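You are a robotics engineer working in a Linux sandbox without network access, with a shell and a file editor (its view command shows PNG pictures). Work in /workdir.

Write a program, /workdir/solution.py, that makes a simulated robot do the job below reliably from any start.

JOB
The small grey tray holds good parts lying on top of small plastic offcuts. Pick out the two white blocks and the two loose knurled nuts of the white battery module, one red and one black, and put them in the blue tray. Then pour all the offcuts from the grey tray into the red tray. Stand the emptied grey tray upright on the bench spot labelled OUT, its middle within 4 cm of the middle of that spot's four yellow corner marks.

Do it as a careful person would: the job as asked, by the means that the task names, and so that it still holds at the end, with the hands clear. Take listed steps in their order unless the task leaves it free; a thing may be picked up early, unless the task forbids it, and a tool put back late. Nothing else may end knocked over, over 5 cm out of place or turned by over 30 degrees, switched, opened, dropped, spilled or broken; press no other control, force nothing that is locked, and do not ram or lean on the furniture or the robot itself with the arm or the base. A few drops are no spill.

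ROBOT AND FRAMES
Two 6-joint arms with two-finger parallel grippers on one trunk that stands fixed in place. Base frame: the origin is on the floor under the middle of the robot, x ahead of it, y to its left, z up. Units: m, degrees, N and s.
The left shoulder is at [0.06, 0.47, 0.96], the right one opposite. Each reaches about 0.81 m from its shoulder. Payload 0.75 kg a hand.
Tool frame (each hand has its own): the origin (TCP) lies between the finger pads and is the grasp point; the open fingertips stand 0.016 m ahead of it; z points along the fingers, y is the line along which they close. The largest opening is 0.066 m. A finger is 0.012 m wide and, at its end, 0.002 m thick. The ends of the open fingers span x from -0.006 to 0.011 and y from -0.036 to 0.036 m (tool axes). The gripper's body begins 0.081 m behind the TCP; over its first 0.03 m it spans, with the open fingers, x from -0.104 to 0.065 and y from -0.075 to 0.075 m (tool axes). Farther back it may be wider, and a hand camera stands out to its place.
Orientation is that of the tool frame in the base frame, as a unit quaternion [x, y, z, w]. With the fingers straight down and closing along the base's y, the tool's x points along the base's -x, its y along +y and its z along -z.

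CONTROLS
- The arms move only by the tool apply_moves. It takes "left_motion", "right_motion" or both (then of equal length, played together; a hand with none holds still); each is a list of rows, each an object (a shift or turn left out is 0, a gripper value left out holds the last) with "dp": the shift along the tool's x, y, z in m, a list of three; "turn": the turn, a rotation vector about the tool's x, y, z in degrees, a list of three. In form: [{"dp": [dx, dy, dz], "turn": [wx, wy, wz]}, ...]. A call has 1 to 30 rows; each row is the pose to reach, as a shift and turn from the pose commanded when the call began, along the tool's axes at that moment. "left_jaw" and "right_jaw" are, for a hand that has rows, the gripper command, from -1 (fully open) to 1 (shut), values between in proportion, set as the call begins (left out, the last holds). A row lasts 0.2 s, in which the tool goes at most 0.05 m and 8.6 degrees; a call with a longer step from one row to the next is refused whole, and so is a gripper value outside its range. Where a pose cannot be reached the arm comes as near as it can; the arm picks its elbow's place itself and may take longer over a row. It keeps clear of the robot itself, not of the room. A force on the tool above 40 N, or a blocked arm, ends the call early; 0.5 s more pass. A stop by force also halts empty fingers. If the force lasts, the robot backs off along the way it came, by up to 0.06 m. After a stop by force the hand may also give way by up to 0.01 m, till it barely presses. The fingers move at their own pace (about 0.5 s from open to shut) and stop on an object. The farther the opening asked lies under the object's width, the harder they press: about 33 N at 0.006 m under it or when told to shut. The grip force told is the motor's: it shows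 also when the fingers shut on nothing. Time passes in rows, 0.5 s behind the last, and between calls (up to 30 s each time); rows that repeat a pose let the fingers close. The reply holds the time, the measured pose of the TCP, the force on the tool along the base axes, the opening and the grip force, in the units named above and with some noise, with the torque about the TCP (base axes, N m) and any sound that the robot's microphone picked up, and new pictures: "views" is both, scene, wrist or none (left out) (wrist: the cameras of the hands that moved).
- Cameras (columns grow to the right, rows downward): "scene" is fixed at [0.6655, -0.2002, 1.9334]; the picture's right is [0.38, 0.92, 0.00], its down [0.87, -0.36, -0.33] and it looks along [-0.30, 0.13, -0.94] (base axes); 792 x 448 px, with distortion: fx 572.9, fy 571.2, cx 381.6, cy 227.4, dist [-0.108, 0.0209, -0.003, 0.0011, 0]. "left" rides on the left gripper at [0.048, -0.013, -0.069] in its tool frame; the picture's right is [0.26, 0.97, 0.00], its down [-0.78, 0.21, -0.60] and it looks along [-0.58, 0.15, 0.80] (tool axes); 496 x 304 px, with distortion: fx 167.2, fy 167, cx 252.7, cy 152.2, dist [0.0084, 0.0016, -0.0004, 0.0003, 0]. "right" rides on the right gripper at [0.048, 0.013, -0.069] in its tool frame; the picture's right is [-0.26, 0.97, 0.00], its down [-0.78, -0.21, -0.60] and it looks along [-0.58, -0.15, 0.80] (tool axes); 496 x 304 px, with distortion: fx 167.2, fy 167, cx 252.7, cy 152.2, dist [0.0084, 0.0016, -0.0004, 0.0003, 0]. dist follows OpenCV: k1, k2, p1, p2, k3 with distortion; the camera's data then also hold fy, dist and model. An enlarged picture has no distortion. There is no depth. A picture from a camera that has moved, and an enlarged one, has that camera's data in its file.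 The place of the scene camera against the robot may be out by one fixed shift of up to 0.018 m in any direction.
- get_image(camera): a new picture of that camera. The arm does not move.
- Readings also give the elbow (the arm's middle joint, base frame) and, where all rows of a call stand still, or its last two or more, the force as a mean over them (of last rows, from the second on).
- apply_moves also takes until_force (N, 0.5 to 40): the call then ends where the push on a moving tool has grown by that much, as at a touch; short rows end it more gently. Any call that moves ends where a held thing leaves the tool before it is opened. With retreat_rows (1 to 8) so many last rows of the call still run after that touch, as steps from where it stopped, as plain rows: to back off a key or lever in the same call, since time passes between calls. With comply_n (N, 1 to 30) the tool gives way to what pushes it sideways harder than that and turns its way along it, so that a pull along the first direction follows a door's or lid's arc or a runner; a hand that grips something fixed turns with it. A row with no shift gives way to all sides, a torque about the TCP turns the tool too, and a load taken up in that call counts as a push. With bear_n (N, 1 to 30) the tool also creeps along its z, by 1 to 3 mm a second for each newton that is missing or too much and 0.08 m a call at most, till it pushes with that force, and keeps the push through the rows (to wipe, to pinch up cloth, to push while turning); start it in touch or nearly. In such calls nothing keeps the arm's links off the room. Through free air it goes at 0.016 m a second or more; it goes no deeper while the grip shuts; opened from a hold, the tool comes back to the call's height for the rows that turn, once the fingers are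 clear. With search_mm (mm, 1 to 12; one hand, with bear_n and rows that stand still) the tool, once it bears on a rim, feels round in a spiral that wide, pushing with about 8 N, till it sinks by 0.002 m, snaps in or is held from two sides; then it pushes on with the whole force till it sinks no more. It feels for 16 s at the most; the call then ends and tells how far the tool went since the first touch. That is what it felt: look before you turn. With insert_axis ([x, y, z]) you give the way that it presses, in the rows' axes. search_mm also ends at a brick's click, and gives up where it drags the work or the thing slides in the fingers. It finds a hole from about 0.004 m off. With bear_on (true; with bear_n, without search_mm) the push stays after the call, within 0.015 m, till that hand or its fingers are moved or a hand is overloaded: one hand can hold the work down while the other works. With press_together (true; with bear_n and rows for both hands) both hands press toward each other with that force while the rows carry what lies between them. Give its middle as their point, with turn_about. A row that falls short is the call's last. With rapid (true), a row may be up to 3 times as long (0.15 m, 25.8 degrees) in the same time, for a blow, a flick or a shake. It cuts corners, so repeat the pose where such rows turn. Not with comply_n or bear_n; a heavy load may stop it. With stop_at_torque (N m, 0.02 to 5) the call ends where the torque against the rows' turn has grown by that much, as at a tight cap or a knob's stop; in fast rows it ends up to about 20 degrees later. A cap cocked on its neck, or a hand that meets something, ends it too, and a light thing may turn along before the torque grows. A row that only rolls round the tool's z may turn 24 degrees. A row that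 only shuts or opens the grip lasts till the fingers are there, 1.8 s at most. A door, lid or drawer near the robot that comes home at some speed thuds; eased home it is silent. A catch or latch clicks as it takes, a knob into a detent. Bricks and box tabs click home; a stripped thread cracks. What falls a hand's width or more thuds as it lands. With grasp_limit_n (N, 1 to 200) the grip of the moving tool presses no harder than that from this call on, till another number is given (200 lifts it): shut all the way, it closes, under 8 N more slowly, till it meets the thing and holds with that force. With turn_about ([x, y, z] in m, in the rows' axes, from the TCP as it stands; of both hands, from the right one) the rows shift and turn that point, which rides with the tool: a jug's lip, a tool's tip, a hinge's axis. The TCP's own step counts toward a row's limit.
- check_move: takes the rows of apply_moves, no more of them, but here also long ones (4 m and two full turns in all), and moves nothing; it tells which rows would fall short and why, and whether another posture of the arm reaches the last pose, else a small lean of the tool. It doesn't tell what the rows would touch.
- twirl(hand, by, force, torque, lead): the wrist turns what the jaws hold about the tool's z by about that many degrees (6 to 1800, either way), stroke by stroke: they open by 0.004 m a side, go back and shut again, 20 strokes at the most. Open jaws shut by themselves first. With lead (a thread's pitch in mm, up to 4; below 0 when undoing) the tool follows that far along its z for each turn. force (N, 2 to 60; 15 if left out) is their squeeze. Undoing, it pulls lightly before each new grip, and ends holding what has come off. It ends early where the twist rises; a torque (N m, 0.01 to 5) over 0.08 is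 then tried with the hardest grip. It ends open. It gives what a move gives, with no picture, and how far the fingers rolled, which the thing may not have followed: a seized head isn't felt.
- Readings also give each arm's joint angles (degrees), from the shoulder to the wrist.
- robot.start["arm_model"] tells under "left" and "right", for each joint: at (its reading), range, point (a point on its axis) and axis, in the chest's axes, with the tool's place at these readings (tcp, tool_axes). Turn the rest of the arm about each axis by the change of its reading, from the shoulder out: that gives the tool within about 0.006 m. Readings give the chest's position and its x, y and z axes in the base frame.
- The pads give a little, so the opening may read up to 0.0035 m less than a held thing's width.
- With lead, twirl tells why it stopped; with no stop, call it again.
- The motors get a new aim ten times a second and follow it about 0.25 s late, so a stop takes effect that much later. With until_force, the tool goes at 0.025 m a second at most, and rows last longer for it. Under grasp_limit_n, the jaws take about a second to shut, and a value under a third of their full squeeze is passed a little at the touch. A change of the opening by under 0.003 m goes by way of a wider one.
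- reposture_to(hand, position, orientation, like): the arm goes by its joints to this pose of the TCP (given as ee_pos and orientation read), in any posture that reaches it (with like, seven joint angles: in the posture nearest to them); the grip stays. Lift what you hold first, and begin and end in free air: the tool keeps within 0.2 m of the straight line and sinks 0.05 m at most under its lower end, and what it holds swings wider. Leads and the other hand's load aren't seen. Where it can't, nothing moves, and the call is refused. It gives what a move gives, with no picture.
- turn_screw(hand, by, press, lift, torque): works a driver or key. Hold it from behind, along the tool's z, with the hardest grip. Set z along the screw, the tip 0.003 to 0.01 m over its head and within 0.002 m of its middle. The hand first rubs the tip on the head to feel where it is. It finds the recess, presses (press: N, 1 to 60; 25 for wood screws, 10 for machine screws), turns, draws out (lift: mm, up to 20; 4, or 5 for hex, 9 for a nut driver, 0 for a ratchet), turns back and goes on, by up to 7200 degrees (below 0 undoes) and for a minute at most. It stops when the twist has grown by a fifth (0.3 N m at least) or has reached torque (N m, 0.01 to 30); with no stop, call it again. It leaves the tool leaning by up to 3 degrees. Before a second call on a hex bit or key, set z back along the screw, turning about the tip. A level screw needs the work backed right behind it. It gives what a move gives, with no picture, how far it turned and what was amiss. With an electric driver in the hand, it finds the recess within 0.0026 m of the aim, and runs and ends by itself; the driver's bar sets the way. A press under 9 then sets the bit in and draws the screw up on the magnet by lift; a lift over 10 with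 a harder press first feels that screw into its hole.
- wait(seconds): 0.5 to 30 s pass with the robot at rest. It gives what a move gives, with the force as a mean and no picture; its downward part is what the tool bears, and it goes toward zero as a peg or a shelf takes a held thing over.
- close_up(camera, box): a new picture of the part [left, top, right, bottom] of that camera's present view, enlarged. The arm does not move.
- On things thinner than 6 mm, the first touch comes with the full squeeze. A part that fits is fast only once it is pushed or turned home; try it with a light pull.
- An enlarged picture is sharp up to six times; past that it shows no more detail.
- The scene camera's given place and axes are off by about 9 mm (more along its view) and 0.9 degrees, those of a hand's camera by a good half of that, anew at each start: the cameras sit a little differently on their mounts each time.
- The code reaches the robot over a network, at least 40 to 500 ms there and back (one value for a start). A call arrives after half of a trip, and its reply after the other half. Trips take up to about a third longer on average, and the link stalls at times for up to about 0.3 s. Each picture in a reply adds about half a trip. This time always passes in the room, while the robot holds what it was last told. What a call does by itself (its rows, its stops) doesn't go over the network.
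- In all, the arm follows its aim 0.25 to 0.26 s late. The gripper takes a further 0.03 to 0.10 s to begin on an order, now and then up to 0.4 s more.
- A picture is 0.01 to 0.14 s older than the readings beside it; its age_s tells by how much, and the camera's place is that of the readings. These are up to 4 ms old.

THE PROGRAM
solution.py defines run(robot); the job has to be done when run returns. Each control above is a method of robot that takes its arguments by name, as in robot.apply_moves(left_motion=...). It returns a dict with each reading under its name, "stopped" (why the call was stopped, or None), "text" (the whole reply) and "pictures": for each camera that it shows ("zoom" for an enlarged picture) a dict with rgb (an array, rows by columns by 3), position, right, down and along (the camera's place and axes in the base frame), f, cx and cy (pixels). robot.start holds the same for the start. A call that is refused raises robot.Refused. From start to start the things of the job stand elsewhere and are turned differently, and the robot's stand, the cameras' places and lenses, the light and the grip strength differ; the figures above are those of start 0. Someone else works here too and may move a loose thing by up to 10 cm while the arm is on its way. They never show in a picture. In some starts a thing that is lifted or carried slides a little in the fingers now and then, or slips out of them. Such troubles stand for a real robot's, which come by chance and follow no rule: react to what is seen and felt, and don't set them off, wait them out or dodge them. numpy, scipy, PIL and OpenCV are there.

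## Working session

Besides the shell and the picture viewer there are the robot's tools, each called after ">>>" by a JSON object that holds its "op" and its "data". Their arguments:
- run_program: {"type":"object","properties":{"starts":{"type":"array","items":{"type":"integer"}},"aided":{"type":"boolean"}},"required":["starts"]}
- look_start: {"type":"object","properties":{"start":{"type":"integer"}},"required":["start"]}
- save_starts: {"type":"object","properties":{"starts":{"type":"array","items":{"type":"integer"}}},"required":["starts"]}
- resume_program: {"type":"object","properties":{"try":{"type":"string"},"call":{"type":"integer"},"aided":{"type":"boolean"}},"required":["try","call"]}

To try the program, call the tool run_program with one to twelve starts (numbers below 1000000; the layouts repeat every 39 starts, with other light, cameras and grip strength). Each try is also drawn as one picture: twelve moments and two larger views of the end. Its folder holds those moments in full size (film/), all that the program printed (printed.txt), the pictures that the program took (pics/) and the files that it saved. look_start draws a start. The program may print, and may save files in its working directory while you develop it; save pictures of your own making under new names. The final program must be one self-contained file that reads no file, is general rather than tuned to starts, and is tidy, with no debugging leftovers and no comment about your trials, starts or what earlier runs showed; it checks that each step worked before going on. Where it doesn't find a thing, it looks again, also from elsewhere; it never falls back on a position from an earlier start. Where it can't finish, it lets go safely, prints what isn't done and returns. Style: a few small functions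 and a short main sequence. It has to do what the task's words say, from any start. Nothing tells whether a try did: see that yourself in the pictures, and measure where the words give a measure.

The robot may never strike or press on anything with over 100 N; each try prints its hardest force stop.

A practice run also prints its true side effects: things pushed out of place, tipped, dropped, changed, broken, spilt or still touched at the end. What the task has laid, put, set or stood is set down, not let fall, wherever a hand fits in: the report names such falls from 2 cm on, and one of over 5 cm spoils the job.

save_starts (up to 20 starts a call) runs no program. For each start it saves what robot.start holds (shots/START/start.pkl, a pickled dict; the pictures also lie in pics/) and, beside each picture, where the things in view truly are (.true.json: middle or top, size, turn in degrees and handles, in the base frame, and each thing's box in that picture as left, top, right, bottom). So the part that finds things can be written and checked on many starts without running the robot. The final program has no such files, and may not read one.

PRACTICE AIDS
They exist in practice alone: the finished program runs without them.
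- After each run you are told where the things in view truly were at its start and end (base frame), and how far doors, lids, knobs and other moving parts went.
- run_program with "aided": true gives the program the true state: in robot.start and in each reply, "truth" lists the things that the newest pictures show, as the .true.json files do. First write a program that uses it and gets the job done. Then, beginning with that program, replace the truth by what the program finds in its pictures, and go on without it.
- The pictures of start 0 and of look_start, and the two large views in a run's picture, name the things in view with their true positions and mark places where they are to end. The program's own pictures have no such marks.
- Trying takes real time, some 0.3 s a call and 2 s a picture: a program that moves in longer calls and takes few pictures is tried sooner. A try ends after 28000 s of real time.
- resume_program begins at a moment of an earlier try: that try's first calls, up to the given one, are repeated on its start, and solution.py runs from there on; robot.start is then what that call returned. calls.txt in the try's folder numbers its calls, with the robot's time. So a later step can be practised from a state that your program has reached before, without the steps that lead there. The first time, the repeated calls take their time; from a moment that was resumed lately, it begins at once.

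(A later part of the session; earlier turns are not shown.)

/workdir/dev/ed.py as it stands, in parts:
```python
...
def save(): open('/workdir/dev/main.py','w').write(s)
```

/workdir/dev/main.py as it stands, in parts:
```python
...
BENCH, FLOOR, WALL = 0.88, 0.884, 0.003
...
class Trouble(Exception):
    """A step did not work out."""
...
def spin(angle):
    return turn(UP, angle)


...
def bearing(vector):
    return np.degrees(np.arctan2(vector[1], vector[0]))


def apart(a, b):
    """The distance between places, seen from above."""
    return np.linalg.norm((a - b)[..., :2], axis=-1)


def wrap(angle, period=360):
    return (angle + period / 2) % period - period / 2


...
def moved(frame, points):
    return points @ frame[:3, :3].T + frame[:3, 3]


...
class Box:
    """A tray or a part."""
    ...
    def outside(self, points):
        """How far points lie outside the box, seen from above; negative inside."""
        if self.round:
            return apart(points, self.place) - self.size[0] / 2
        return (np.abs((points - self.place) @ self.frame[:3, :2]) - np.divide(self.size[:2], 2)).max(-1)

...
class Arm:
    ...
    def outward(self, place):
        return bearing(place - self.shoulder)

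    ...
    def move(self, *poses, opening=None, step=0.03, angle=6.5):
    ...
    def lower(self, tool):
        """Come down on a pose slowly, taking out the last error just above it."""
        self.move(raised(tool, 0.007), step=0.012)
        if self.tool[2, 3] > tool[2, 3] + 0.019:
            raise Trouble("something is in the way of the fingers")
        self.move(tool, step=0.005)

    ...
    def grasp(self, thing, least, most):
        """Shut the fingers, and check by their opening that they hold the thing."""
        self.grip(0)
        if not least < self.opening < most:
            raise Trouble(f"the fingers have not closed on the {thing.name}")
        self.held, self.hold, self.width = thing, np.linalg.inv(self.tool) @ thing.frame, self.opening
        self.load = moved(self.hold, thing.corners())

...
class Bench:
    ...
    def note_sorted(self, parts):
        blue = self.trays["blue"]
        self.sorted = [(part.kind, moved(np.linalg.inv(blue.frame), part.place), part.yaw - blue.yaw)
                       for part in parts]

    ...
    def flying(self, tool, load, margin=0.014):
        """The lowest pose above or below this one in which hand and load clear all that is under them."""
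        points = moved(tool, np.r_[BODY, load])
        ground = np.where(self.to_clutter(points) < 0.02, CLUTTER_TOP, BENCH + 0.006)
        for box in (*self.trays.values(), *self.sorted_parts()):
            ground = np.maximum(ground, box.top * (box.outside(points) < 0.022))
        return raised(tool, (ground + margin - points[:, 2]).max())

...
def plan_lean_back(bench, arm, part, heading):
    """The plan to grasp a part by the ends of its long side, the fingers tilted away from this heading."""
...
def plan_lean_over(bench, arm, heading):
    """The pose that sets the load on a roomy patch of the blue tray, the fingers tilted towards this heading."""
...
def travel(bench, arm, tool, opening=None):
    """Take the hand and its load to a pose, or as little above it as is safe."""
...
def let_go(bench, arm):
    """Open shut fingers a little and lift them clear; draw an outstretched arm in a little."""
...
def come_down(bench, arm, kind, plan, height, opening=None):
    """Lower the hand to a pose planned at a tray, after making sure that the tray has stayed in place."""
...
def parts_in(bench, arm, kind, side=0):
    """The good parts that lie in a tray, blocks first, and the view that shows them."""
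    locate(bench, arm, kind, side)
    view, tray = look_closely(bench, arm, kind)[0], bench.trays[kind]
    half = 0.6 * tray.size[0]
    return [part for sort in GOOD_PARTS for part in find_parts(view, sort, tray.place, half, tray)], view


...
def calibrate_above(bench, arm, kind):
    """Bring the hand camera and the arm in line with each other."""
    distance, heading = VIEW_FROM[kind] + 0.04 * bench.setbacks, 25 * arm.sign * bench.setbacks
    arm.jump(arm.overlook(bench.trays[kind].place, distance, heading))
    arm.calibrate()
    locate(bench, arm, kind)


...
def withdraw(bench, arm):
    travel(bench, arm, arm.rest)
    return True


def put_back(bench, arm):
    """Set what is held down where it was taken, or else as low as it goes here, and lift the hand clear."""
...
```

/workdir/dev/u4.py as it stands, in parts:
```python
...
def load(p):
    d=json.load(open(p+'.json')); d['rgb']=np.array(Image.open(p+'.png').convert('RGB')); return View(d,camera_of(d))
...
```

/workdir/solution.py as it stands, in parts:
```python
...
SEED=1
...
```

>>> {"op": "run_program", "data": {"starts": [1,2,3,4], "aided": true}}

```text
start 1: the program ran to its end; ended at 141 s after 105 calls; force stops 0; side effects: spacer is still touched; picture: runs/044_start1/film.png
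truly, at the start (base frame, m): spacer block middle [0.42, 0.066, 0.9], turned 90.0 degrees; busbar tray top [0.439, -0.156, 0.884], turned 168.0 degrees; spacer block middle [0.42, 0.135, 0.898], turned 89.0 degrees; knurled terminal nut middle [0.436, 0.098, 0.894], turned 89.0 degrees; knurled terminal nut middle [0.404, 0.099, 0.894], turned 92.0 degrees; scrap tray middle [0.42, 0.1, 0.9], turned 90.0 degrees; reject tray middle [0.423, 0.409, 0.9], turned 91.0 degrees; plastic offcut middle [0.435, 0.075, 0.887], turned 90.0 degrees; plastic offcut middle [0.435, 0.12, 0.887], turned 110.0 degrees; plastic offcut middle [0.405, 0.075, 0.887], turned 130.0 degrees; plastic offcut middle [0.405, 0.12, 0.887], turned 150.0 degrees; outfeed spot top [0.64, 0.13, 0.88], turned 90.0 degrees; sponge middle [0.6, -0.375, 0.896]; knurled terminal nut middle [0.604, 0.4, 0.946], turned -87.0 degrees; busbar tray middle [0.439, -0.156, 0.89], turned 168.0 degrees
truly, at the end (base frame, m): spacer block middle [0.457, -0.122, 0.937], turned 119.0 degrees; busbar tray top [0.439, -0.156, 0.884], turned 168.0 degrees; spacer block middle [0.41, -0.123, 0.893], turned 118.0 degrees; knurled terminal nut middle [0.371, -0.174, 0.891], turned 29.0 degrees; knurled terminal nut middle [0.373, -0.133, 0.891], turned 37.0 degrees; scrap tray middle [0.42, 0.101, 0.9], turned 90.0 degrees; reject tray middle [0.423, 0.409, 0.9], turned 91.0 degrees; plastic offcut middle [0.435, 0.076, 0.887], turned 85.0 degrees; plastic offcut middle [0.434, 0.12, 0.887], turned 110.0 degrees; plastic offcut middle [0.403, 0.072, 0.887], turned 129.0 degrees; plastic offcut middle [0.404, 0.12, 0.887], turned 151.0 degrees; outfeed spot top [0.64, 0.13, 0.88], turned 90.0 degrees; busbar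 tray middle [0.439, -0.156, 0.89], turned 168.0 degrees; battery module middle [0.658, -0.126, 0.913], turned 83.0 degrees; sponge middle [0.6, -0.375, 0.896]; hex key middle [0.73, -0.36, 0.882], turned 110.0 degrees
truly, parts that move: test button slides from 0 (shut) to 3 (open) mm: -0 at the start, -0 to -0 on the way, -0 at the end; probe switch turns from 0 (shut) to 90 (open) degrees: 0 at the start, 0 to 0 on the way, 0 at the end; emergency stop button slides from 0 (shut) to 8 (open) mm: 0 at the start, 0 to 0 on the way, 0 at the end
ile "solution.py", line 1386, in work
    turn_upright(bench, arm, arms)
    ~~~~~~~~~~~~^^^^^^^^^^^^^^^^^^
  File "solution.py", line 1487, in turn_upright
    come_down(bench, helper, 'blue', lambda: plan_lean_over(bench, helper, h) or plan_lean_over(bench, helper, H), 0.03)
    ~~~~~~~~~^^^^^^^^^^^^^^^^^^^^^^^^^^^^^^^^^^^^^^^^^^^^^^^^^^^^^^^^^^^^^^^^^^^^^^^^^^^^^^^^^^^^^^^^^^^^^^^^^^^^^^^^^^^
  File "solution.py", line 1102, in come_down
    tool, before = plan(), bench.trays[kind]
                   ~~~~^^
  File "solution.py", line 1487, in <lambda>
    come_down(bench, helper, 'blue', lambda: plan_lean_over(bench, helper, h) or plan_lean_over(bench, helper, H), 0.03)
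                                             ^^^^^^^^^^^^^^^^^^^^^^^^^^^^^^^^^^^^^^^^^^^^^^^^^^^^^^^^^^^^^^^^^^^^
ValueError: The truth value of an array with more than one element is ambiguous. Use a.any() or a.all()

calls 105 clock 141.4

start 2: the program ran to its end; ended at 180 s after 106 calls; force stops 0; side effects: spacer is still touched; picture: runs/044_start2/film.png
truly, at the start (base frame, m): spacer block middle [0.42, 0.066, 0.9], turned 90.0 degrees; busbar tray top [0.426, -0.153, 0.884], turned -45.0 degrees; spacer block middle [0.42, 0.135, 0.898], turned 89.0 degrees; knurled terminal nut middle [0.436, 0.098, 0.894], turned 89.0 degrees; knurled terminal nut middle [0.404, 0.099, 0.894], turned 92.0 degrees; scrap tray middle [0.42, 0.1, 0.9], turned 90.0 degrees; reject tray middle [0.419, 0.333, 0.9], turned 82.0 degrees; plastic offcut middle [0.435, 0.075, 0.887], turned 90.0 degrees; plastic offcut middle [0.435, 0.12, 0.887], turned 110.0 degrees; plastic offcut middle [0.405, 0.075, 0.887], turned 130.0 degrees; plastic offcut middle [0.405, 0.12, 0.887], turned 150.0 degrees; outfeed spot top [0.64, 0.13, 0.88], turned 90.0 degrees; sponge middle [0.6, -0.375, 0.896]; busbar tray middle [0.426, -0.153, 0.89], turned -45.0 degrees; knurled terminal nut middle [0.604, 0.4, 0.946], turned -87.0 degrees
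truly, at the end (base frame, m): spacer block middle [0.432, -0.106, 0.894], turned 121.0 degrees; busbar tray top [0.426, -0.153, 0.884], turned -45.0 degrees; spacer block middle [0.382, -0.13, 0.93], turned 118.0 degrees; knurled terminal nut middle [0.337, -0.126, 0.891], turned 33.0 degrees; knurled terminal nut middle [0.401, -0.067, 0.891], turned 29.0 degrees; scrap tray middle [0.419, 0.103, 0.9], turned 90.0 degrees; reject tray middle [0.419, 0.333, 0.9], turned 82.0 degrees; plastic offcut middle [0.433, 0.078, 0.887], turned 84.0 degrees; plastic offcut middle [0.433, 0.119, 0.887], turned 110.0 degrees; plastic offcut middle [0.403, 0.067, 0.887], turned 170.0 degrees; plastic offcut middle [0.405, 0.123, 0.887], turned 150.0 degrees; outfeed spot top [0.64, 0.13, 0.88], turned 90.0 degrees; busbar tray middle [0.426, -0.153, 0.89], turned -45.0 degrees; battery module middle [0.694, -0.163, 0.913], turned -70.0 degrees; sponge middle [0.6, -0.375, 0.896]; knurled terminal nut middle [0.596, 0.54, 0.946], turned -87.0 degrees
truly, parts that move: test button slides from 0 (shut) to 3 (open) mm: -0 at the start, -0 to -0 on the way, -0 at the end; probe switch turns from 0 (shut) to 90 (open) degrees: 0 at the start, 0 to 0 on the way, 0 at the end
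ile "solution.py", line 1386, in work
    turn_upright(bench, arm, arms)
    ~~~~~~~~~~~~^^^^^^^^^^^^^^^^^^
  File "solution.py", line 1487, in turn_upright
    come_down(bench, helper, 'blue', lambda: plan_lean_over(bench, helper, h) or plan_lean_over(bench, helper, H), 0.03)
    ~~~~~~~~~^^^^^^^^^^^^^^^^^^^^^^^^^^^^^^^^^^^^^^^^^^^^^^^^^^^^^^^^^^^^^^^^^^^^^^^^^^^^^^^^^^^^^^^^^^^^^^^^^^^^^^^^^^^
  File "solution.py", line 1102, in come_down
    tool, before = plan(), bench.trays[kind]
                   ~~~~^^
  File "solution.py", line 1487, in <lambda>
    come_down(bench, helper, 'blue', lambda: plan_lean_over(bench, helper, h) or plan_lean_over(bench, helper, H), 0.03)
                                             ^^^^^^^^^^^^^^^^^^^^^^^^^^^^^^^^^^^^^^^^^^^^^^^^^^^^^^^^^^^^^^^^^^^^
ValueError: The truth value of an array with more than one element is ambiguous. Use a.any() or a.all()

calls 106 clock 179.9

start 3: the program ran to its end; ended at 268 s after 200 calls; force stops 0; side effects: none; picture: runs/044_start3/film.png
truly, at the start (base frame, m): spacer block middle [0.42, -0.134, 0.9], turned 90.0 degrees; busbar tray top [0.413, -0.44, 0.884], turned 91.0 degrees; spacer block middle [0.42, -0.065, 0.898], turned 89.0 degrees; knurled terminal nut middle [0.436, -0.102, 0.894], turned 89.0 degrees; knurled terminal nut middle [0.404, -0.101, 0.894], turned 92.0 degrees; scrap tray middle [0.42, -0.1, 0.9], turned 90.0 degrees; reject tray middle [0.421, 0.259, 0.9], turned -88.0 degrees; plastic offcut middle [0.435, -0.125, 0.887], turned 90.0 degrees; plastic offcut middle [0.435, -0.08, 0.887], turned 110.0 degrees; plastic offcut middle [0.405, -0.125, 0.887], turned 130.0 degrees; plastic offcut middle [0.405, -0.08, 0.887], turned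 150.0 degrees; outfeed spot top [0.64, -0.07, 0.88], turned 90.0 degrees; busbar tray middle [0.413, -0.44, 0.89], turned 91.0 degrees; knurled terminal nut middle [0.596, 0.34, 0.946], turned -87.0 degrees; battery module middle [0.6, 0.27, 0.913], turned -87.0 degrees
truly, at the end (base frame, m): spacer block middle [0.45, -0.363, 0.894], turned 15.0 degrees; busbar tray top [0.414, -0.439, 0.884], turned 91.0 degrees; spacer block middle [0.385, -0.475, 0.893], turned -4.0 degrees; knurled terminal nut middle [0.395, -0.367, 0.891], turned 117.0 degrees; knurled terminal nut middle [0.385, -0.408, 0.891], turned 97.0 degrees; scrap tray middle [0.42, -0.1, 0.9], turned 90.0 degrees; reject tray middle [0.421, 0.259, 0.9], turned -88.0 degrees; plastic offcut middle [0.435, -0.126, 0.887], turned 82.0 degrees; plastic offcut middle [0.435, -0.081, 0.887], turned 110.0 degrees; plastic offcut middle [0.405, -0.137, 0.887], turned 133.0 degrees; plastic offcut middle [0.405, -0.079, 0.887], turned 154.0 degrees; outfeed spot top [0.64, -0.07, 0.88], turned 90.0 degrees; busbar tray middle [0.414, -0.439, 0.89], turned 91.0 degrees; marker pen middle [0.549, 0.75, 0.889], turned 92.0 degrees; sponge middle [0.6, -0.575, 0.896]
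truly, parts that move: test button slides from 0 (shut) to 3 (open) mm: -0 at the start, -0 to -0 on the way, -0 at the end
knocked block 1  call 103
tumbles 3
Not done: test ends
calls 200 clock 267.7

start 4: the program ran to its end; ended at 129 s after 99 calls; force stops 0; side effects: spacer is still touched; picture: runs/044_start4/film.png
truly, at the start (base frame, m): spacer block middle [0.47, 0.116, 0.9], turned 90.0 degrees; busbar tray top [0.507, -0.096, 0.884], turned 47.0 degrees; spacer block middle [0.47, 0.185, 0.898], turned 89.0 degrees; knurled terminal nut middle [0.486, 0.148, 0.894], turned 89.0 degrees; knurled terminal nut middle [0.454, 0.149, 0.894], turned 92.0 degrees; scrap tray middle [0.47, 0.15, 0.9], turned 90.0 degrees; reject tray middle [0.424, 0.398, 0.9], turned -73.0 degrees; plastic offcut middle [0.485, 0.125, 0.887], turned 90.0 degrees; plastic offcut middle [0.485, 0.17, 0.887], turned 110.0 degrees; plastic offcut middle [0.455, 0.125, 0.887], turned 130.0 degrees; plastic offcut middle [0.455, 0.17, 0.887], turned 150.0 degrees; outfeed spot top [0.69, 0.18, 0.88], turned 90.0 degrees
truly, at the end (base frame, m): spacer block middle [0.451, -0.094, 0.894], turned 125.0 degrees; busbar tray top [0.507, -0.096, 0.884], turned 47.0 degrees; spacer block middle [0.503, -0.082, 0.927], turned 133.0 degrees; knurled terminal nut middle [0.546, -0.026, 0.891], turned 48.0 degrees; knurled terminal nut middle [0.504, -0.032, 0.891], turned 51.0 degrees; scrap tray middle [0.47, 0.15, 0.9], turned 90.0 degrees; reject tray middle [0.424, 0.398, 0.9], turned -73.0 degrees; plastic offcut middle [0.485, 0.126, 0.887], turned 88.0 degrees; plastic offcut middle [0.486, 0.17, 0.887], turned 110.0 degrees; plastic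 offcut middle [0.452, 0.124, 0.887], turned 120.0 degrees; plastic offcut middle [0.454, 0.169, 0.887], turned 161.0 degrees; outfeed spot top [0.69, 0.18, 0.88], turned 90.0 degrees; busbar tray middle [0.507, -0.096, 0.89], turned 47.0 degrees; battery module middle [0.759, -0.082, 0.913], turned -88.0 degrees; sponge middle [0.65, -0.325, 0.896]; hex key middle [0.78, -0.31, 0.882], turned 110.0 degrees
truly, parts that move: test button slides from 0 (shut) to 3 (open) mm: -0 at the start, -0 to -0 on the way, -0 at the end; probe switch turns from 0 (shut) to 90 (open) degrees: 0 at the start, 0 to 0 on the way, 0 at the end
ile "solution.py", line 1386, in work
    turn_upright(bench, arm, arms)
    ~~~~~~~~~~~~^^^^^^^^^^^^^^^^^^
  File "solution.py", line 1487, in turn_upright
    come_down(bench, helper, 'blue', lambda: plan_lean_over(bench, helper, h) or plan_lean_over(bench, helper, H), 0.03)
    ~~~~~~~~~^^^^^^^^^^^^^^^^^^^^^^^^^^^^^^^^^^^^^^^^^^^^^^^^^^^^^^^^^^^^^^^^^^^^^^^^^^^^^^^^^^^^^^^^^^^^^^^^^^^^^^^^^^^
  File "solution.py", line 1102, in come_down
    tool, before = plan(), bench.trays[kind]
                   ~~~~^^
  File "solution.py", line 1487, in <lambda>
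    come_down(bench, helper, 'blue', lambda: plan_lean_over(bench, helper, h) or plan_lean_over(bench, helper, H), 0.03)
                                             ^^^^^^^^^^^^^^^^^^^^^^^^^^^^^^^^^^^^^^^^^^^^^^^^^^^^^^^^^^^^^^^^^^^^
ValueError: The truth value of an array with more than one element is ambiguous. Use a.any() or a.all()

calls 99 clock 128.9
```

```bash
cd /workdir; python - <<'E'
s=open('dev/x6.py').read()
s=s.replace("lambda: plan_lean_over(bench, helper, h) or plan_lean_over(bench, helper, H)","lambda: next((t for t in (plan_lean_over(bench, helper, x) for x in (h, H)) if t is not None), None)")
open('dev/x6.py','w').write(s)
E
(cat dev/main.py dev/tail.py; echo "SEED=2"; cat dev/x6.py) > solution.py; sed -n '/KNOCKED/,$p' runs/044_start3/log.txt | grep -v "fit_tray\|find_parts" | cut -c1-130 | sed -n 1,45p
```

```text
KNOCKED
#104 137s move [ 385.2 -440.7 1100.8] h1 t0 err [ 1.6 -3.   0.8] [0.2 0.1 0.5] F[-11  -1  -6] w65.8 
#106 137s is_upright TIPPED block[ 387.9 -473.2]-4 
#107 140s move [ 403.5 -465.7 1100.8] h67 t0 err [-1.9  3.4 -1. ] [-0.2 -0.3 -0.1] F[-13   0  -9] w65.8 
#109 140s is_upright TIPPED block[ 387.3 -471.9]-5 
#111 146s move [ 401.4 -410.6 1100.8] h-63 t0 err [ 0.6 -1.4  0.2] [ 0.4 -0.2  0. ] F[-8 -3 -4] w65.8 
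#113 146s is_upright TIPPED block[ 386.8 -474. ]0 
#114 150s move [ 250. -620. 1150.] h-38 t0 err [1.5 0.2 1.1] [ 0.1 -0.4 -0. ] F[ -7   5 -10] w65.8 
#115 153s move [ 385.  -438.7 1100.8] h2 t0 err [-0.6  0.8  0.7] [-0.1  0.1 -0.3] F[-12  -1  -7] w65.8 
#117 153s is_upright TIPPED block[ 387.9 -472.3]-5 
#118 156s move [ 403.5 -464.5 1100.8] h67 t0 err [ 1.2 -0.2 -1.1] [-0.4  0.5  0.3] F[-12   1  -9] w65.8 
#120 156s is_upright TIPPED block[ 386.8 -471.3]-5 
#122 162s move [ 401.6 -410.1 1100.8] h-64 t0 err [-0.   2.4  1.2] [-0.9  0.1 -0.2] F[-7 -2 -2] w65.8 
#124 162s is_upright TIPPED block[ 386.9 -472.8]-4 
#124 162s plan_grasp [ 387.5 -464.   904.2] h86 t30 o52 
#126 170s move [ 387.5 -464.   954.2] h86 t30 err [-0.3  1.8  1.4] [-0.1 -0.4  0.3] F[14  4 -1] w65.8 
#127 170s plan_grasp [ 387.5 -464.7  904.2] h85 t30 o52 
#128 171s move [ 387.5 -464.7  928.6] h85 t30 err [-0.3 -0.2  0.2] [ 0.3 -0.  -0.1] F[2 2 6] w51.7 
#130 172s move [ 387.7 -464.8  911.2] h85 t30 err [ 2.4 -0.9  0.1] [-0.2 -0.1  0.2] F[1 2 6] w51.7 
#131 173s move [ 387.7 -464.8  904.2] h85 t30 err [-1.2 -0.5 -1.3] [-0.1  0.2 -0. ] F[3 0 7] w51.7 
#132 174s grip 0.0 -> 38.7 [ 386.4 -464.9  902.5] h86 t30 
#133 175s move [ 386.4 -464.9  936.5] h86 t30 err [-1.6  0.8 -1. ] [-0.1 -0.4 -0.4] F[ 0  0 -9] w38.7 
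#133 175s plan_lean_over [ 382.5 -475.5  911.1] h85 t48 
#134 179s move [ 382.5 -475.5  941.1] h85 t48 err [ 0.4 -0.3  0.4] [-0.1  0.6 -0.3] F[0 0 4] w38.7 
#136 180s move [ 382.9 -475.3  918.1] h85 t48 err [-0.1 -0.7  0. ] [-0.  -0.   0.3] F[ 2 -1  5] w38.7 
#137 181s move [ 382.9 -475.3  911.1] h85 t48 err [ 0.5  1.  -0.8] [ 0.4 -0.4 -0.2] F[-2 -2  4] w38.7 
#138 182s grip 49.7 -> 49.9 [ 383.  -472.9  909.1] h85 t48 
#139 183s move [ 383.  -472.9  944.7] h85 t48 err [-2.   0.5  1. ] [-0.2  0.3 -0.1] F[ 1  0 -9] w49.9 
#139 183s let_go  
#141 188s move [ 384.3 -438.9 1100.8] h1 t0 err [-0.6  0.1 -2.9] [ 0.2 -0.  -0.1] F[-11  -1  -8] w65.8 
#143 188s is_upright TIPPED block[ 384.1 -471.3]-5 
#144 191s move [ 403.1 -464.8 1100.8] h66 t0 err [-0.9 -1.3  1. ] [-0.3  0.2  0.3] F[-12   0  -9] w65.8 
#146 191s is_upright TIPPED block[ 383.9 -472.4]-5 
#148 198s move [ 401.4 -410.3 1100.8] h-64 t0 err [1.7 0.7 0.2] [-0.2 -0.3  0. ] F[-9 -1 -4] w65.8 
#150 198s is_upright TIPPED block[ 383.6 -470.8]0 
#150 198s plan_grasp [ 383.6 -461.9  904.2] h90 t30 o49 
#152 205s move [ 383.6 -461.9  954.2] h90 t30 err [-0.6 -0.6 -0.4] [-0.3 -0.2  0.6] F[14  4 -1] w65.8 
#153 205s plan_grasp [ 383.9 -464.4  904.2] h86 t30 o52 
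#154 206s move [ 383.9 -464.4  928.6] h86 t30 err [-1.1  0.3 -2. ] [-0.   0.1 -0.4] F[0 2 4] w51.7 
#156 208s move [ 384.3 -464.3  911.2] h86 t30 err [-0.   0.7  1.7] [-0.2 -0.2 -0.1] F[2 2 4] w51.7 
#157 209s move [ 384.3 -464.3  904.2] h86 t30 err [ 0.5 -0.5 -0.1] [-0.2 -0.2 -0. ] F[2 3 6] w51.7 
#158 210s grip 0.0 -> 38.7 [ 385.1 -465.9  903.6] h85 t30 
#159 211s move [ 385.1 -465.9  937.6] h85 t30 err [-0.7  1.1  0.7] [-0.2 -0.4 -0.1] F[ 0  0 -8] w38.7 
#159 211s plan_lean_over [ 384.7 -476.6  909.9] h85 t48 
#160 215s move [ 384.7 -476.6  939.9] h85 t48 err [-1.4 -1.1 -0.8] [-0.   0.6 -0.2] F[2 0 4] w38.7 
```

>>> {"op": "run_program", "data": {"starts": [1,2,4,5,6,8], "aided": true}}

```text
start 1: the program ran to its end; ended at 172 s after 119 calls; force stops 0; side effects: none; picture: runs/045_start1/film.png
truly, at the start (base frame, m): spacer block middle [0.42, 0.066, 0.9], turned 90.0 degrees; busbar tray top [0.439, -0.156, 0.884], turned 168.0 degrees; spacer block middle [0.42, 0.135, 0.898], turned 89.0 degrees; knurled terminal nut middle [0.436, 0.098, 0.894], turned 89.0 degrees; knurled terminal nut middle [0.404, 0.099, 0.894], turned 92.0 degrees; scrap tray middle [0.42, 0.1, 0.9], turned 90.0 degrees; reject tray middle [0.423, 0.409, 0.9], turned 91.0 degrees; plastic offcut middle [0.435, 0.075, 0.887], turned 90.0 degrees; plastic offcut middle [0.435, 0.12, 0.887], turned 110.0 degrees; plastic offcut middle [0.405, 0.075, 0.887], turned 130.0 degrees; plastic offcut middle [0.405, 0.12, 0.887], turned 150.0 degrees; outfeed spot top [0.64, 0.13, 0.88], turned 90.0 degrees; sponge middle [0.6, -0.375, 0.896]; knurled terminal nut middle [0.604, 0.4, 0.946], turned -87.0 degrees; busbar tray middle [0.439, -0.156, 0.89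], turned 168.0 degrees
truly, at the end (base frame, m): spacer block middle [0.45, -0.116, 0.894], turned 123.0 degrees; busbar tray top [0.439, -0.156, 0.884], turned 168.0 degrees; spacer block middle [0.367, -0.149, 0.893], turned 114.0 degrees; knurled terminal nut middle [0.459, -0.202, 0.896], turned 9.0 degrees; knurled terminal nut middle [0.385, -0.102, 0.891], turned 29.0 degrees; scrap tray middle [0.42, 0.102, 0.9], turned 90.0 degrees; reject tray middle [0.423, 0.409, 0.9], turned 91.0 degrees; plastic offcut middle [0.433, 0.071, 0.887], turned 71.0 degrees; plastic offcut middle [0.432, 0.14, 0.887], turned 107.0 degrees; plastic offcut middle [0.404, 0.075, 0.887], turned 137.0 degrees; plastic offcut middle [0.406, 0.125, 0.887], turned 154.0 degrees; outfeed spot top [0.64, 0.13, 0.88], turned 90.0 degrees; knurled terminal nut middle [0.596, 0.54, 0.946], turned -87.0 degrees
truly, parts that move: test button slides from 0 (shut) to 3 (open) mm: -0 at the start, -0 to -0 on the way, -0 at the end; probe switch turns from 0 (shut) to 90 (open) degrees: 0 at the start, 0 to 0 on the way, 0 at the end; emergency stop button slides from 0 (shut) to 8 (open) mm: 0 at the start, 0 to 0 on the way, 0 at the end
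knocked red nut 1  call 113
tumbles 0
Not done: test ends
calls 119 clock 172.0

start 2: the program ran to its end; ended at 195 s after 115 calls; force stops 0; side effects: module/black nut tipped; picture: runs/045_start2/film.png
truly, at the start (base frame, m): spacer block middle [0.42, 0.066, 0.9], turned 90.0 degrees; busbar tray top [0.426, -0.153, 0.884], turned -45.0 degrees; spacer block middle [0.42, 0.135, 0.898], turned 89.0 degrees; knurled terminal nut middle [0.436, 0.098, 0.894], turned 89.0 degrees; knurled terminal nut middle [0.404, 0.099, 0.894], turned 92.0 degrees; scrap tray middle [0.42, 0.1, 0.9], turned 90.0 degrees; reject tray middle [0.419, 0.333, 0.9], turned 82.0 degrees; plastic offcut middle [0.435, 0.075, 0.887], turned 90.0 degrees; plastic offcut middle [0.435, 0.12, 0.887], turned 110.0 degrees; plastic offcut middle [0.405, 0.075, 0.887], turned 130.0 degrees; plastic offcut middle [0.405, 0.12, 0.887], turned 150.0 degrees; outfeed spot top [0.64, 0.13, 0.88], turned 90.0 degrees; sponge middle [0.6, -0.375, 0.896]; busbar tray middle [0.426, -0.153, 0.89], turned -45.0 degrees; knurled terminal nut middle [0.604, 0.4, 0.946], turned -87.0 degrees
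truly, at the end (base frame, m): spacer block middle [0.436, -0.114, 0.894], turned 118.0 degrees; busbar tray top [0.426, -0.153, 0.884], turned -45.0 degrees; spacer block middle [0.384, -0.131, 0.893], turned 117.0 degrees; knurled terminal nut middle [0.336, -0.127, 0.891], turned 30.0 degrees; knurled terminal nut middle [0.427, -0.199, 0.896], turned 31.0 degrees; scrap tray middle [0.42, 0.101, 0.9], turned 90.0 degrees; reject tray middle [0.419, 0.333, 0.9], turned 82.0 degrees; plastic offcut middle [0.435, 0.079, 0.887], turned 88.0 degrees; plastic offcut middle [0.435, 0.117, 0.887], turned 109.0 degrees; plastic offcut middle [0.403, 0.078, 0.887], turned 135.0 degrees; plastic offcut middle [0.404, 0.115, 0.887], turned 154.0 degrees; outfeed spot top [0.64, 0.13, 0.88], turned 90.0 degrees; busbar tray middle [0.426, -0.153, 0.89], turned -45.0 degrees; sponge middle [0.6, -0.375, 0.896]; battery module middle [0.694, -0.163, 0.913], turned -70.0 degrees; knurled terminal nut middle [0.596, 0.54, 0.946], turned -87.0 degrees
truly, parts that move: test button slides from 0 (shut) to 3 (open) mm: -0 at the start, -0 to -0 on the way, -0 at the end; probe switch turns from 0 (shut) to 90 (open) degrees: 0 at the start, 0 to 0 on the way, 0 at the end
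Traceback (most recent call last):
  File "solution.py", line 1459, in run
    try: _run(r)
         ~~~~^^^
  File "solution.py", line 1398, in run
    work(bench, arm, arms)
    ~~~~^^^^^^^^^^^^^^^^^^
  File "solution.py", line 1386, in work
    turn_upright(bench, arm, arms)
    ~~~~~~~~~~~~^^^^^^^^^^^^^^^^^^
  File "solution.py", line 1481, in turn_upright
    part = cands[g.integers(len(cands))] if last is None else min(cands, key=lambda p: apart(p.place, last))
                                                              ~~~^^^^^^^^^^^^^^^^^^^^^^^^^^^^^^^^^^^^^^^^^^^
ValueError: min() iterable argument is empty

calls 115 clock 194.0

start 4: the program ran to its end; ended at 190 s after 137 calls; force stops 0; side effects: none; picture: runs/045_start4/film.png
truly, at the start (base frame, m): spacer block middle [0.47, 0.116, 0.9], turned 90.0 degrees; busbar tray top [0.507, -0.096, 0.884], turned 47.0 degrees; spacer block middle [0.47, 0.185, 0.898], turned 89.0 degrees; knurled terminal nut middle [0.486, 0.148, 0.894], turned 89.0 degrees; knurled terminal nut middle [0.454, 0.149, 0.894], turned 92.0 degrees; scrap tray middle [0.47, 0.15, 0.9], turned 90.0 degrees; reject tray middle [0.424, 0.398, 0.9], turned -73.0 degrees; plastic offcut middle [0.485, 0.125, 0.887], turned 90.0 degrees; plastic offcut middle [0.485, 0.17, 0.887], turned 110.0 degrees; plastic offcut middle [0.455, 0.125, 0.887], turned 130.0 degrees; plastic offcut middle [0.455, 0.17, 0.887], turned 150.0 degrees; outfeed spot top [0.69, 0.18, 0.88], turned 90.0 degrees
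truly, at the end (base frame, m): spacer block middle [0.545, -0.036, 0.894], turned 134.0 degrees; busbar tray top [0.507, -0.096, 0.884], turned 47.0 degrees; spacer block middle [0.505, -0.154, 0.893], turned 65.0 degrees; knurled terminal nut middle [0.445, -0.125, 0.891], turned 46.0 degrees; knurled terminal nut middle [0.469, -0.096, 0.891], turned 43.0 degrees; scrap tray middle [0.47, 0.151, 0.9], turned 90.0 degrees; reject tray middle [0.424, 0.398, 0.9], turned -73.0 degrees; plastic offcut middle [0.481, 0.127, 0.887], turned 83.0 degrees; plastic offcut middle [0.484, 0.171, 0.887], turned 110.0 degrees; plastic offcut middle [0.454, 0.122, 0.887], turned 125.0 degrees; plastic offcut middle [0.454, 0.17, 0.887], turned 151.0 degrees; outfeed spot top [0.69, 0.18, 0.88], turned 90.0 degrees
truly, parts that move: test button slides from 0 (shut) to 3 (open) mm: -0 at the start, -0 to -0 on the way, -0 at the end; probe switch turns from 0 (shut) to 90 (open) degrees: 0 at the start, 0 to 0 on the way, 0 at the end
Setback: the red nut has slipped out
knocked block 1  call 131
tumbles 0
Not done: test ends
calls 137 clock 190.1

start 5: the program ran to its end; ended at 212 s after 157 calls; force stops 0; side effects: none; picture: runs/045_start5/film.png
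truly, at the start (base frame, m): spacer block middle [0.47, 0.116, 0.9], turned 90.0 degrees; busbar tray top [0.456, -0.131, 0.884], turned -142.0 degrees; spacer block middle [0.47, 0.185, 0.898], turned 89.0 degrees; knurled terminal nut middle [0.486, 0.148, 0.894], turned 89.0 degrees; knurled terminal nut middle [0.454, 0.149, 0.894], turned 92.0 degrees; scrap tray middle [0.47, 0.15, 0.9], turned 90.0 degrees; reject tray middle [0.436, 0.412, 0.9], turned 114.0 degrees; plastic offcut middle [0.485, 0.125, 0.887], turned 90.0 degrees; plastic offcut middle [0.485, 0.17, 0.887], turned 110.0 degrees; plastic offcut middle [0.455, 0.125, 0.887], turned 130.0 degrees; plastic offcut middle [0.455, 0.17, 0.887], turned 150.0 degrees; outfeed spot top [0.69, 0.18, 0.88], turned 90.0 degrees
truly, at the end (base frame, m): spacer block middle [0.506, -0.082, 0.894], turned 137.0 degrees; busbar tray top [0.456, -0.131, 0.884], turned -142.0 degrees; spacer block middle [0.462, -0.104, 0.893], turned 123.0 degrees; knurled terminal nut middle [0.426, -0.192, 0.896], turned -90.0 degrees; knurled terminal nut middle [0.413, -0.102, 0.891], turned 36.0 degrees; scrap tray middle [0.47, 0.15, 0.9], turned 90.0 degrees; reject tray middle [0.436, 0.412, 0.9], turned 114.0 degrees; plastic offcut middle [0.484, 0.128, 0.887], turned 88.0 degrees; plastic offcut middle [0.484, 0.165, 0.887], turned 109.0 degrees; plastic offcut middle [0.454, 0.124, 0.887], turned 138.0 degrees; plastic offcut middle [0.454, 0.171, 0.887], turned 151.0 degrees; outfeed spot top [0.69, 0.18, 0.88], turned 90.0 degrees
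truly, parts that move: test button slides from 0 (shut) to 3 (open) mm: -0 at the start, -0 to -0 on the way, -0 at the end; probe switch turns from 0 (shut) to 90 (open) degrees: 0 at the start, 0 to 0 on the way, 0 at the end
knocked red nut 1  call 110
Setback: the fingers' outline is not clear in the hand camera
Setback: the fingers' outline is not clear in the hand camera
Setback: the fingers' outline is not clear in the hand camera
Setback: the fingers' outline is not clear in the hand camera
Setback: the fingers' outline is not clear in the hand camera
Setback: a move is refused: it found no way there; nothing moved
Setback: a move is refused: it found no way there; nothing moved
Setback: the fingers' outline is not clear in the hand camera
Setback: the fingers' outline is not clear in the hand camera
Not done: a part is not seen upright in the blue tray
tumbles 0
Not done: test ends
calls 155 clock 211.9

start 6: the program ran to its end; ended at 178 s after 116 calls; force stops 0; side effects: module/black nut tipped; picture: runs/045_start6/film.png
truly, at the start (base frame, m): spacer block middle [0.42, 0.066, 0.9], turned 90.0 degrees; busbar tray top [0.354, -0.155, 0.884], turned 89.0 degrees; spacer block middle [0.42, 0.135, 0.898], turned 89.0 degrees; knurled terminal nut middle [0.436, 0.098, 0.894], turned 89.0 degrees; knurled terminal nut middle [0.404, 0.099, 0.894], turned 92.0 degrees; scrap tray middle [0.42, 0.1, 0.9], turned 90.0 degrees; reject tray middle [0.428, 0.339, 0.9], turned 82.0 degrees; plastic offcut middle [0.435, 0.075, 0.887], turned 90.0 degrees; plastic offcut middle [0.435, 0.12, 0.887], turned 110.0 degrees; plastic offcut middle [0.405, 0.075, 0.887], turned 130.0 degrees; plastic offcut middle [0.405, 0.12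, 0.887], turned 150.0 degrees; outfeed spot top [0.64, 0.13, 0.88], turned 90.0 degrees; sponge middle [0.6, -0.375, 0.896]; busbar tray middle [0.354, -0.155, 0.89], turned 89.0 degrees; knurled terminal nut middle [0.604, 0.4, 0.946], turned -87.0 degrees
truly, at the end (base frame, m): spacer block middle [0.392, -0.115, 0.894], turned 120.0 degrees; busbar tray top [0.354, -0.155, 0.884], turned 89.0 degrees; spacer block middle [0.341, -0.118, 0.893], turned 114.0 degrees; knurled terminal nut middle [0.366, -0.071, 0.891], turned 35.0 degrees; knurled terminal nut middle [0.32, -0.218, 0.896], turned 36.0 degrees; scrap tray middle [0.419, 0.101, 0.9], turned 90.0 degrees; reject tray middle [0.428, 0.339, 0.9], turned 82.0 degrees; plastic offcut middle [0.433, 0.08, 0.887], turned 87.0 degrees; plastic offcut middle [0.433, 0.118, 0.887], turned 110.0 degrees; plastic offcut middle [0.403, 0.076, 0.887], turned 123.0 degrees; plastic offcut middle [0.406, 0.132, 0.887], turned -162.0 degrees; outfeed spot top [0.64, 0.13, 0.88], turned 90.0 degrees; knurled terminal nut middle [0.596, 0.54, 0.946], turned -87.0 degrees
truly, parts that move: test button slides from 0 (shut) to 3 (open) mm: -0 at the start, -0 to -0 on the way, -0 at the end; probe switch turns from 0 (shut) to 90 (open) degrees: 0 at the start, 0 to 0 on the way, 0 at the end
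knocked black nut 1  call 110
tumbles 0
Not done: test ends
calls 116 clock 178.2

start 8: the program ran to its end; ended at 328 s after 206 calls; force stops 0; side effects: none; picture: runs/045_start8/film.png
truly, at the start (base frame, m): spacer block middle [0.42, 0.066, 0.9], turned 90.0 degrees; busbar tray top [0.35, -0.147, 0.884], turned 91.0 degrees; spacer block middle [0.42, 0.135, 0.898], turned 89.0 degrees; knurled terminal nut middle [0.436, 0.098, 0.894], turned 89.0 degrees; knurled terminal nut middle [0.404, 0.099, 0.894], turned 92.0 degrees; scrap tray middle [0.42, 0.1, 0.9], turned 90.0 degrees; reject tray middle [0.414, 0.4, 0.9], turned -104.0 degrees; plastic offcut middle [0.435, 0.075, 0.887], turned 90.0 degrees; plastic offcut middle [0.435, 0.12, 0.887], turned 110.0 degrees; plastic offcut middle [0.405, 0.075, 0.887], turned 130.0 degrees; plastic offcut middle [0.405, 0.12, 0.887], turned 150.0 degrees; outfeed spot top [0.64, 0.13, 0.88], turned 90.0 degrees; sponge middle [0.6, -0.375, 0.896]; busbar tray middle [0.35, -0.147, 0.89], turned 91.0 degrees
truly, at the end (base frame, m): spacer block middle [0.396, -0.153, 0.894], turned 111.0 degrees; busbar tray top [0.35, -0.147, 0.884], turned 91.0 degrees; spacer block middle [0.32, -0.209, 0.893], turned -141.0 degrees; knurled terminal nut middle [0.349, -0.075, 0.891], turned 37.0 degrees; knurled terminal nut middle [0.314, -0.075, 0.891], turned 29.0 degrees; scrap tray middle [0.42, 0.1, 0.9], turned 90.0 degrees; reject tray middle [0.414, 0.4, 0.9], turned -104.0 degrees; plastic offcut middle [0.435, 0.077, 0.887], turned 88.0 degrees; plastic offcut middle [0.435, 0.117, 0.887], turned 110.0 degrees; plastic offcut middle [0.404, 0.074, 0.887], turned 127.0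 degrees; plastic offcut middle [0.406, 0.117, 0.887], turned 152.0 degrees; outfeed spot top [0.64, 0.13, 0.88], turned 90.0 degrees
truly, parts that move: test button slides from 0 (shut) to 3 (open) mm: -0 at the start, -0 to -0 on the way, -0 at the end; probe switch turns from 0 (shut) to 90 (open) degrees: 0 at the start, 0 to 0 on the way, 0 at the end
knocked block 2 end call 128
tumbles 2
Not done: test ends
calls 206 clock 328.2
```

```bash
cd /workdir; for r in 1 2 6; do echo == $r; tail -22 runs/045_start$r/log.txt | grep -v "move\|grip" | cut -c1-140; ls runs/045_start$r/pics | grep zoom.png | tail -3 | tr '\n' ' '; done; python - <<'E'
from PIL import Image
import glob
ims=[Image.open(p) for r in (1,2,6) for p in sorted(glob.glob(f'/workdir/runs/045_start{r}/pics/*zoom.png'))[-2:]]
o=Image.new('RGB',(496*3,305*2))
for k,i in enumerate(ims): o.paste(i,(496*(k//2),305*(k%2)))
o.save('/workdir/dev/a.png')
E
```

```text
== 1
#101 137s find_parts red nut[ 408.5 -130.9]-45 
#105 142s plan_lean_over [ 459.9 -203.2  907.9] h97 t48 
#107 145s fit_tray blue[ 436.  -160.7]168 off [ 0.1 -0.2  0.4  0.1 -0.7 -1.3] 
#111 151s let_go  
KNOCKED
#116 164s fit_tray blue[ 426.8 -160.1]168 off [-0.  -0.2  0.4 -1.5  1.7 -1. ] 
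#117 164s fit_tray blue[ 427.1 -160.2]168 off [-0.  -0.3  0.4 -1.5  1.7 -1. ] 
#117 164s find_parts block[ 438.2 -118.6]-56 block[ 357.  -149.4]-76 
#117 164s find_parts red nut[ 450.3 -221.2]0 
#117 164s find_parts black nut[ 373.7 -109.1]-90 
122_zoom.png 129_zoom.png 141_zoom.png == 2
#100 167s find_parts black nut[406.6 -79. ]-90 
#100 167s plan_grasp [402.1 -71.3 901.2] h121 t30 o31 
#102 173s fit_tray blue[ 427.  -152.5]134 off [-0.8 -0.1  0.1  2.   0.1  0.2] 
#102 173s find_parts black nut[406.7 -79.9]-45 
#106 179s plan_lean_over [ 429.8 -201.3  909.1] h121 t48 
#108 183s fit_tray blue[ 426.9 -152.9]135 off [-0.9 -0.1  0.1  2.2  0.2  0.5] 
#112 190s let_go  
#114 194s fit_tray blue[ 425.5 -152.7]134 off [-0.9 -0.1  0.   2.2  0.2  0.5] 
#115 194s fit_tray blue[ 425.6 -152.3]134 off [-0.9 -0.1  0.   2.1  0.3  0.6] 
#115 194s find_parts block[ 383.5 -131.1]-63 block[ 435.3 -113.5]-63 
#115 194s find_parts red nut[ 335.9 -124.9]-45 
125_zoom.png 132_zoom.png 140_zoom.png == 6
#98 141s fit_tray blue[ 355.2 -154.8]88 off [-1.3 -0.4  0.3  3.2 -0.7 -0.3] 
#98 141s find_parts black nut[314.4 -70.5]-45 
#102 146s plan_lean_over [ 329.6 -222.2  910.3] h125 t48 
#104 150s fit_tray blue[ 355.5 -153.9]88 off [-1.3 -0.4  0.4  3.2 -0.7 -0.3] 
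#108 155s let_go  
KNOCKED
#113 170s fit_tray blue[ 355.8 -150. ]88 off [ 0.5 -0.   0.3 -0.2 -0.1  5.1] 
#114 170s fit_tray blue[ 356.3 -150.1]88 off [ 0.5 -0.1  0.3 -0.2 -0.1  5.1] 
#114 170s find_parts block[ 342.4 -112.1]-68 block[ 394.7 -111.1]-60 
#114 170s find_parts red nut[372.3 -66.6]45 
119_zoom.png 126_zoom.png 138_zoom.png 
```

View /workdir/dev/a.png

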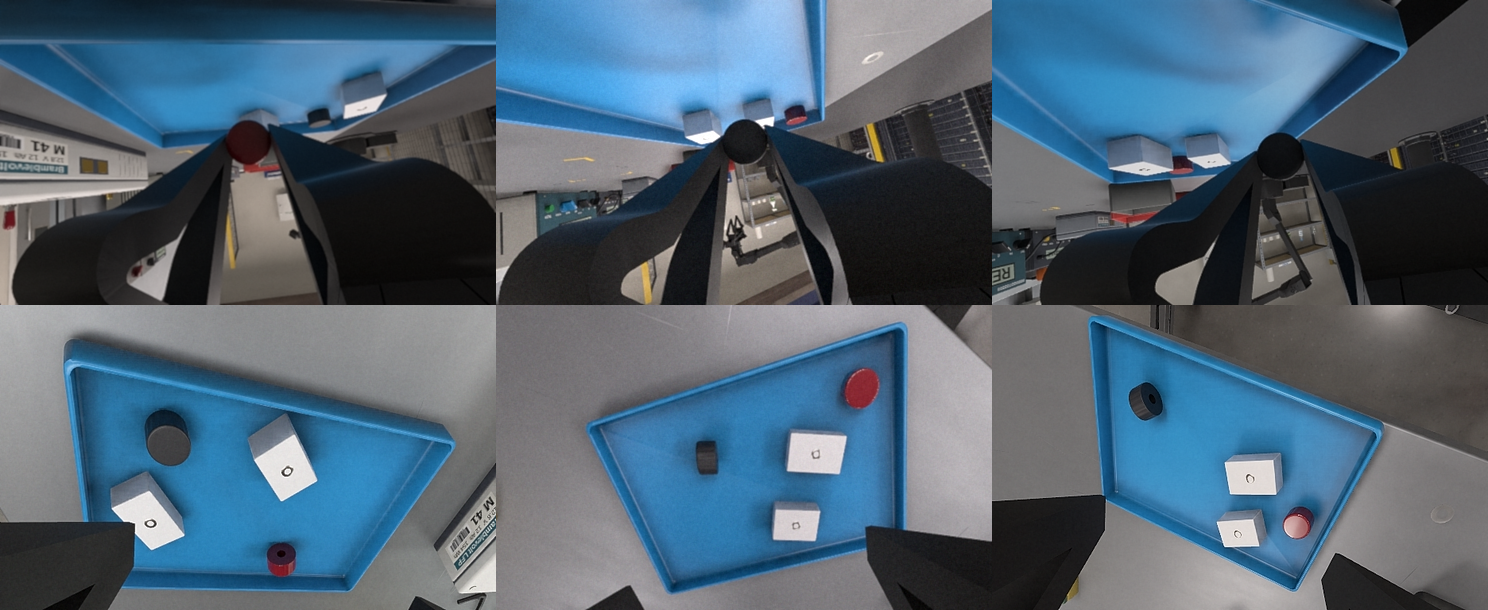

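```bash
cd /workdir; python - <<'E'
import pickle
st,L=pickle.load(open('runs/045_start6/log.pkl','rb'))
T=[o['truth'] for n,k,o in L if o.get('truth')][-1]
print(type(T)); T=T['things'] if isinstance(T,dict) else T
for t in T:
    if t['name'][:5] in('space','knurl','busba'): print(t)
E
cat > dev/x7.py <<'E'


# ---- data: tumble random parts by truth, look from all sides
_DATA = []
def _truth(bench):
    T = [o['truth'] for n, k, o in _LOG if o.get('truth')][-1]; T = T['things'] if isinstance(T, dict) else T
    blue = bench.trays['blue']; t = [t for t in T if t['name'] == 'busbar tray'][0]
    c = np.array(t.get('centre', t.get('top'))); d = wrap(blue.yaw - t['yaw'], 180)
    out = []
    for t in T:
        if t['name'][:5] in ('space', 'knurl') and t['centre'][2] < 0.915:
            p = blue.place + spin(d) @ (np.array(t['centre']) - c)
            if blue.outside(p) < 0: out.append(dict(t, place=np.r_[p[:2], t['centre'][2]], d=d))
    return out
def _look(bench, arm, sides):
    for side in sides:
        parts, v = parts_in(bench, arm, 'blue', side); b = bench.trays['blue']
        _DATA.append(dict(picture=v.picture, camera=v.camera, mask=np.packbits(np.isnan(v.log[..., 0])), tray=('blue', b.place, b.yaw), truth=_truth(bench), arm=arm.side))
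def turn_upright(bench, arm, arms):
    g = np.random.default_rng(int(bench.robot.start['pictures']['scene']['rgb'].sum()) + SEED)
    helper = arms[1]; withdraw(bench, arm)
    if helper.mount is None: calibrate_above(bench, helper, 'blue')
    H = helper.outward(bench.trays['blue'].place) + 80; _look(bench, helper, [0]); axis = {}
    try:
        for k in range(7):
            T = _truth(bench); nuts = [t for t in T if t['name'][0] == 'k']; blocks = [t for t in T if t['name'][0] == 's']
            t = blocks[g.integers(len(blocks))] if k in (2, 5) else [n for n in nuts if n.get('tilt', 0) < 45 or k > 1][0 if k < 2 else g.integers(len(nuts))]
            box = lambda t: Box('block' if t['name'][0] == 's' else 'red nut', t['place'], t['yaw'] + t['d'], FLOOR)
            part = box(t); bench.note_sorted([box(o) for o in T if o is not t])
            known = [y for p, y in axis.values() if apart(p, part.place) < 0.025]
            part = Box(part.kind, part.place, known[-1] if known else H + 90 if part.round else part.yaw + 90 * (g.random() < 0.5), FLOOR)
            try:
                tool, opening, width = plan_lean_back(bench, helper, part, H)
                travel(bench, helper, tool, opening); helper.lower(tool); helper.grasp(part, 0.01, 0.045); helper.move(bench.flying(helper.tool, helper.load, 0.018))
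                h = H - g.uniform(0, 120)
                come_down(bench, helper, 'blue', lambda: next((t for t in (plan_lean_over(bench, helper, x) for x in (h, H)) if t is not None), None), 0.03)
                axis[k] = moved(helper.tool, helper.load.mean(0)), bearing(helper.tool[:3, 1])
                let_go(bench, helper)
            except Trouble as e:
                print('setup', e); put_back(bench, helper)
            _look(bench, helper, range(3))
            if helper is not arm and k % 2:
                withdraw(bench, helper); _look(bench, arm, range(3)); withdraw(bench, arm); _look(bench, helper, [0])
    finally:
        _pk.dump(_DATA, open('views.pkl', 'wb'))
    raise Trouble('test ends')
E
(cat dev/main.py dev/tail.py; echo "SEED=2"; cat dev/x7.py) > solution.py
```

```text
<class 'list'>
{'name': 'spacer block', 'centre': [0.392, -0.115, 0.894], 'size': [0.036, 0.026, 0.02], 'yaw': 120.0, 'tilt': 0, 'foot_top_z': [0.884, 0.904]}
{'name': 'busbar tray', 'top': [0.354, -0.155, 0.884], 'size': [0.214, 0.144], 'yaw': 89.0}
{'name': 'spacer block', 'centre': [0.341, -0.118, 0.893], 'size': [0.04, 0.026, 0.018], 'yaw': 114.0, 'tilt': 0, 'foot_top_z': [0.884, 0.902]}
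{'name': 'knurled terminal nut', 'centre': [0.366, -0.071, 0.891], 'size': [0.023, 0.023, 0.014], 'yaw': 35.0, 'tilt': 0, 'foot_top_z': [0.884, 0.898]}
{'name': 'knurled terminal nut', 'centre': [0.32, -0.218, 0.896], 'size': [0.023, 0.023, 0.014], 'yaw': 36.0, 'tilt': 90, 'foot_top_z': [0.883, 0.908]}
{'name': 'knurled terminal nut', 'centre': [0.596, 0.54, 0.946], 'size': [0.023, 0.023, 0.014], 'yaw': -87.0, 'tilt': 0, 'foot_top_z': [0.939, 0.953]}
```

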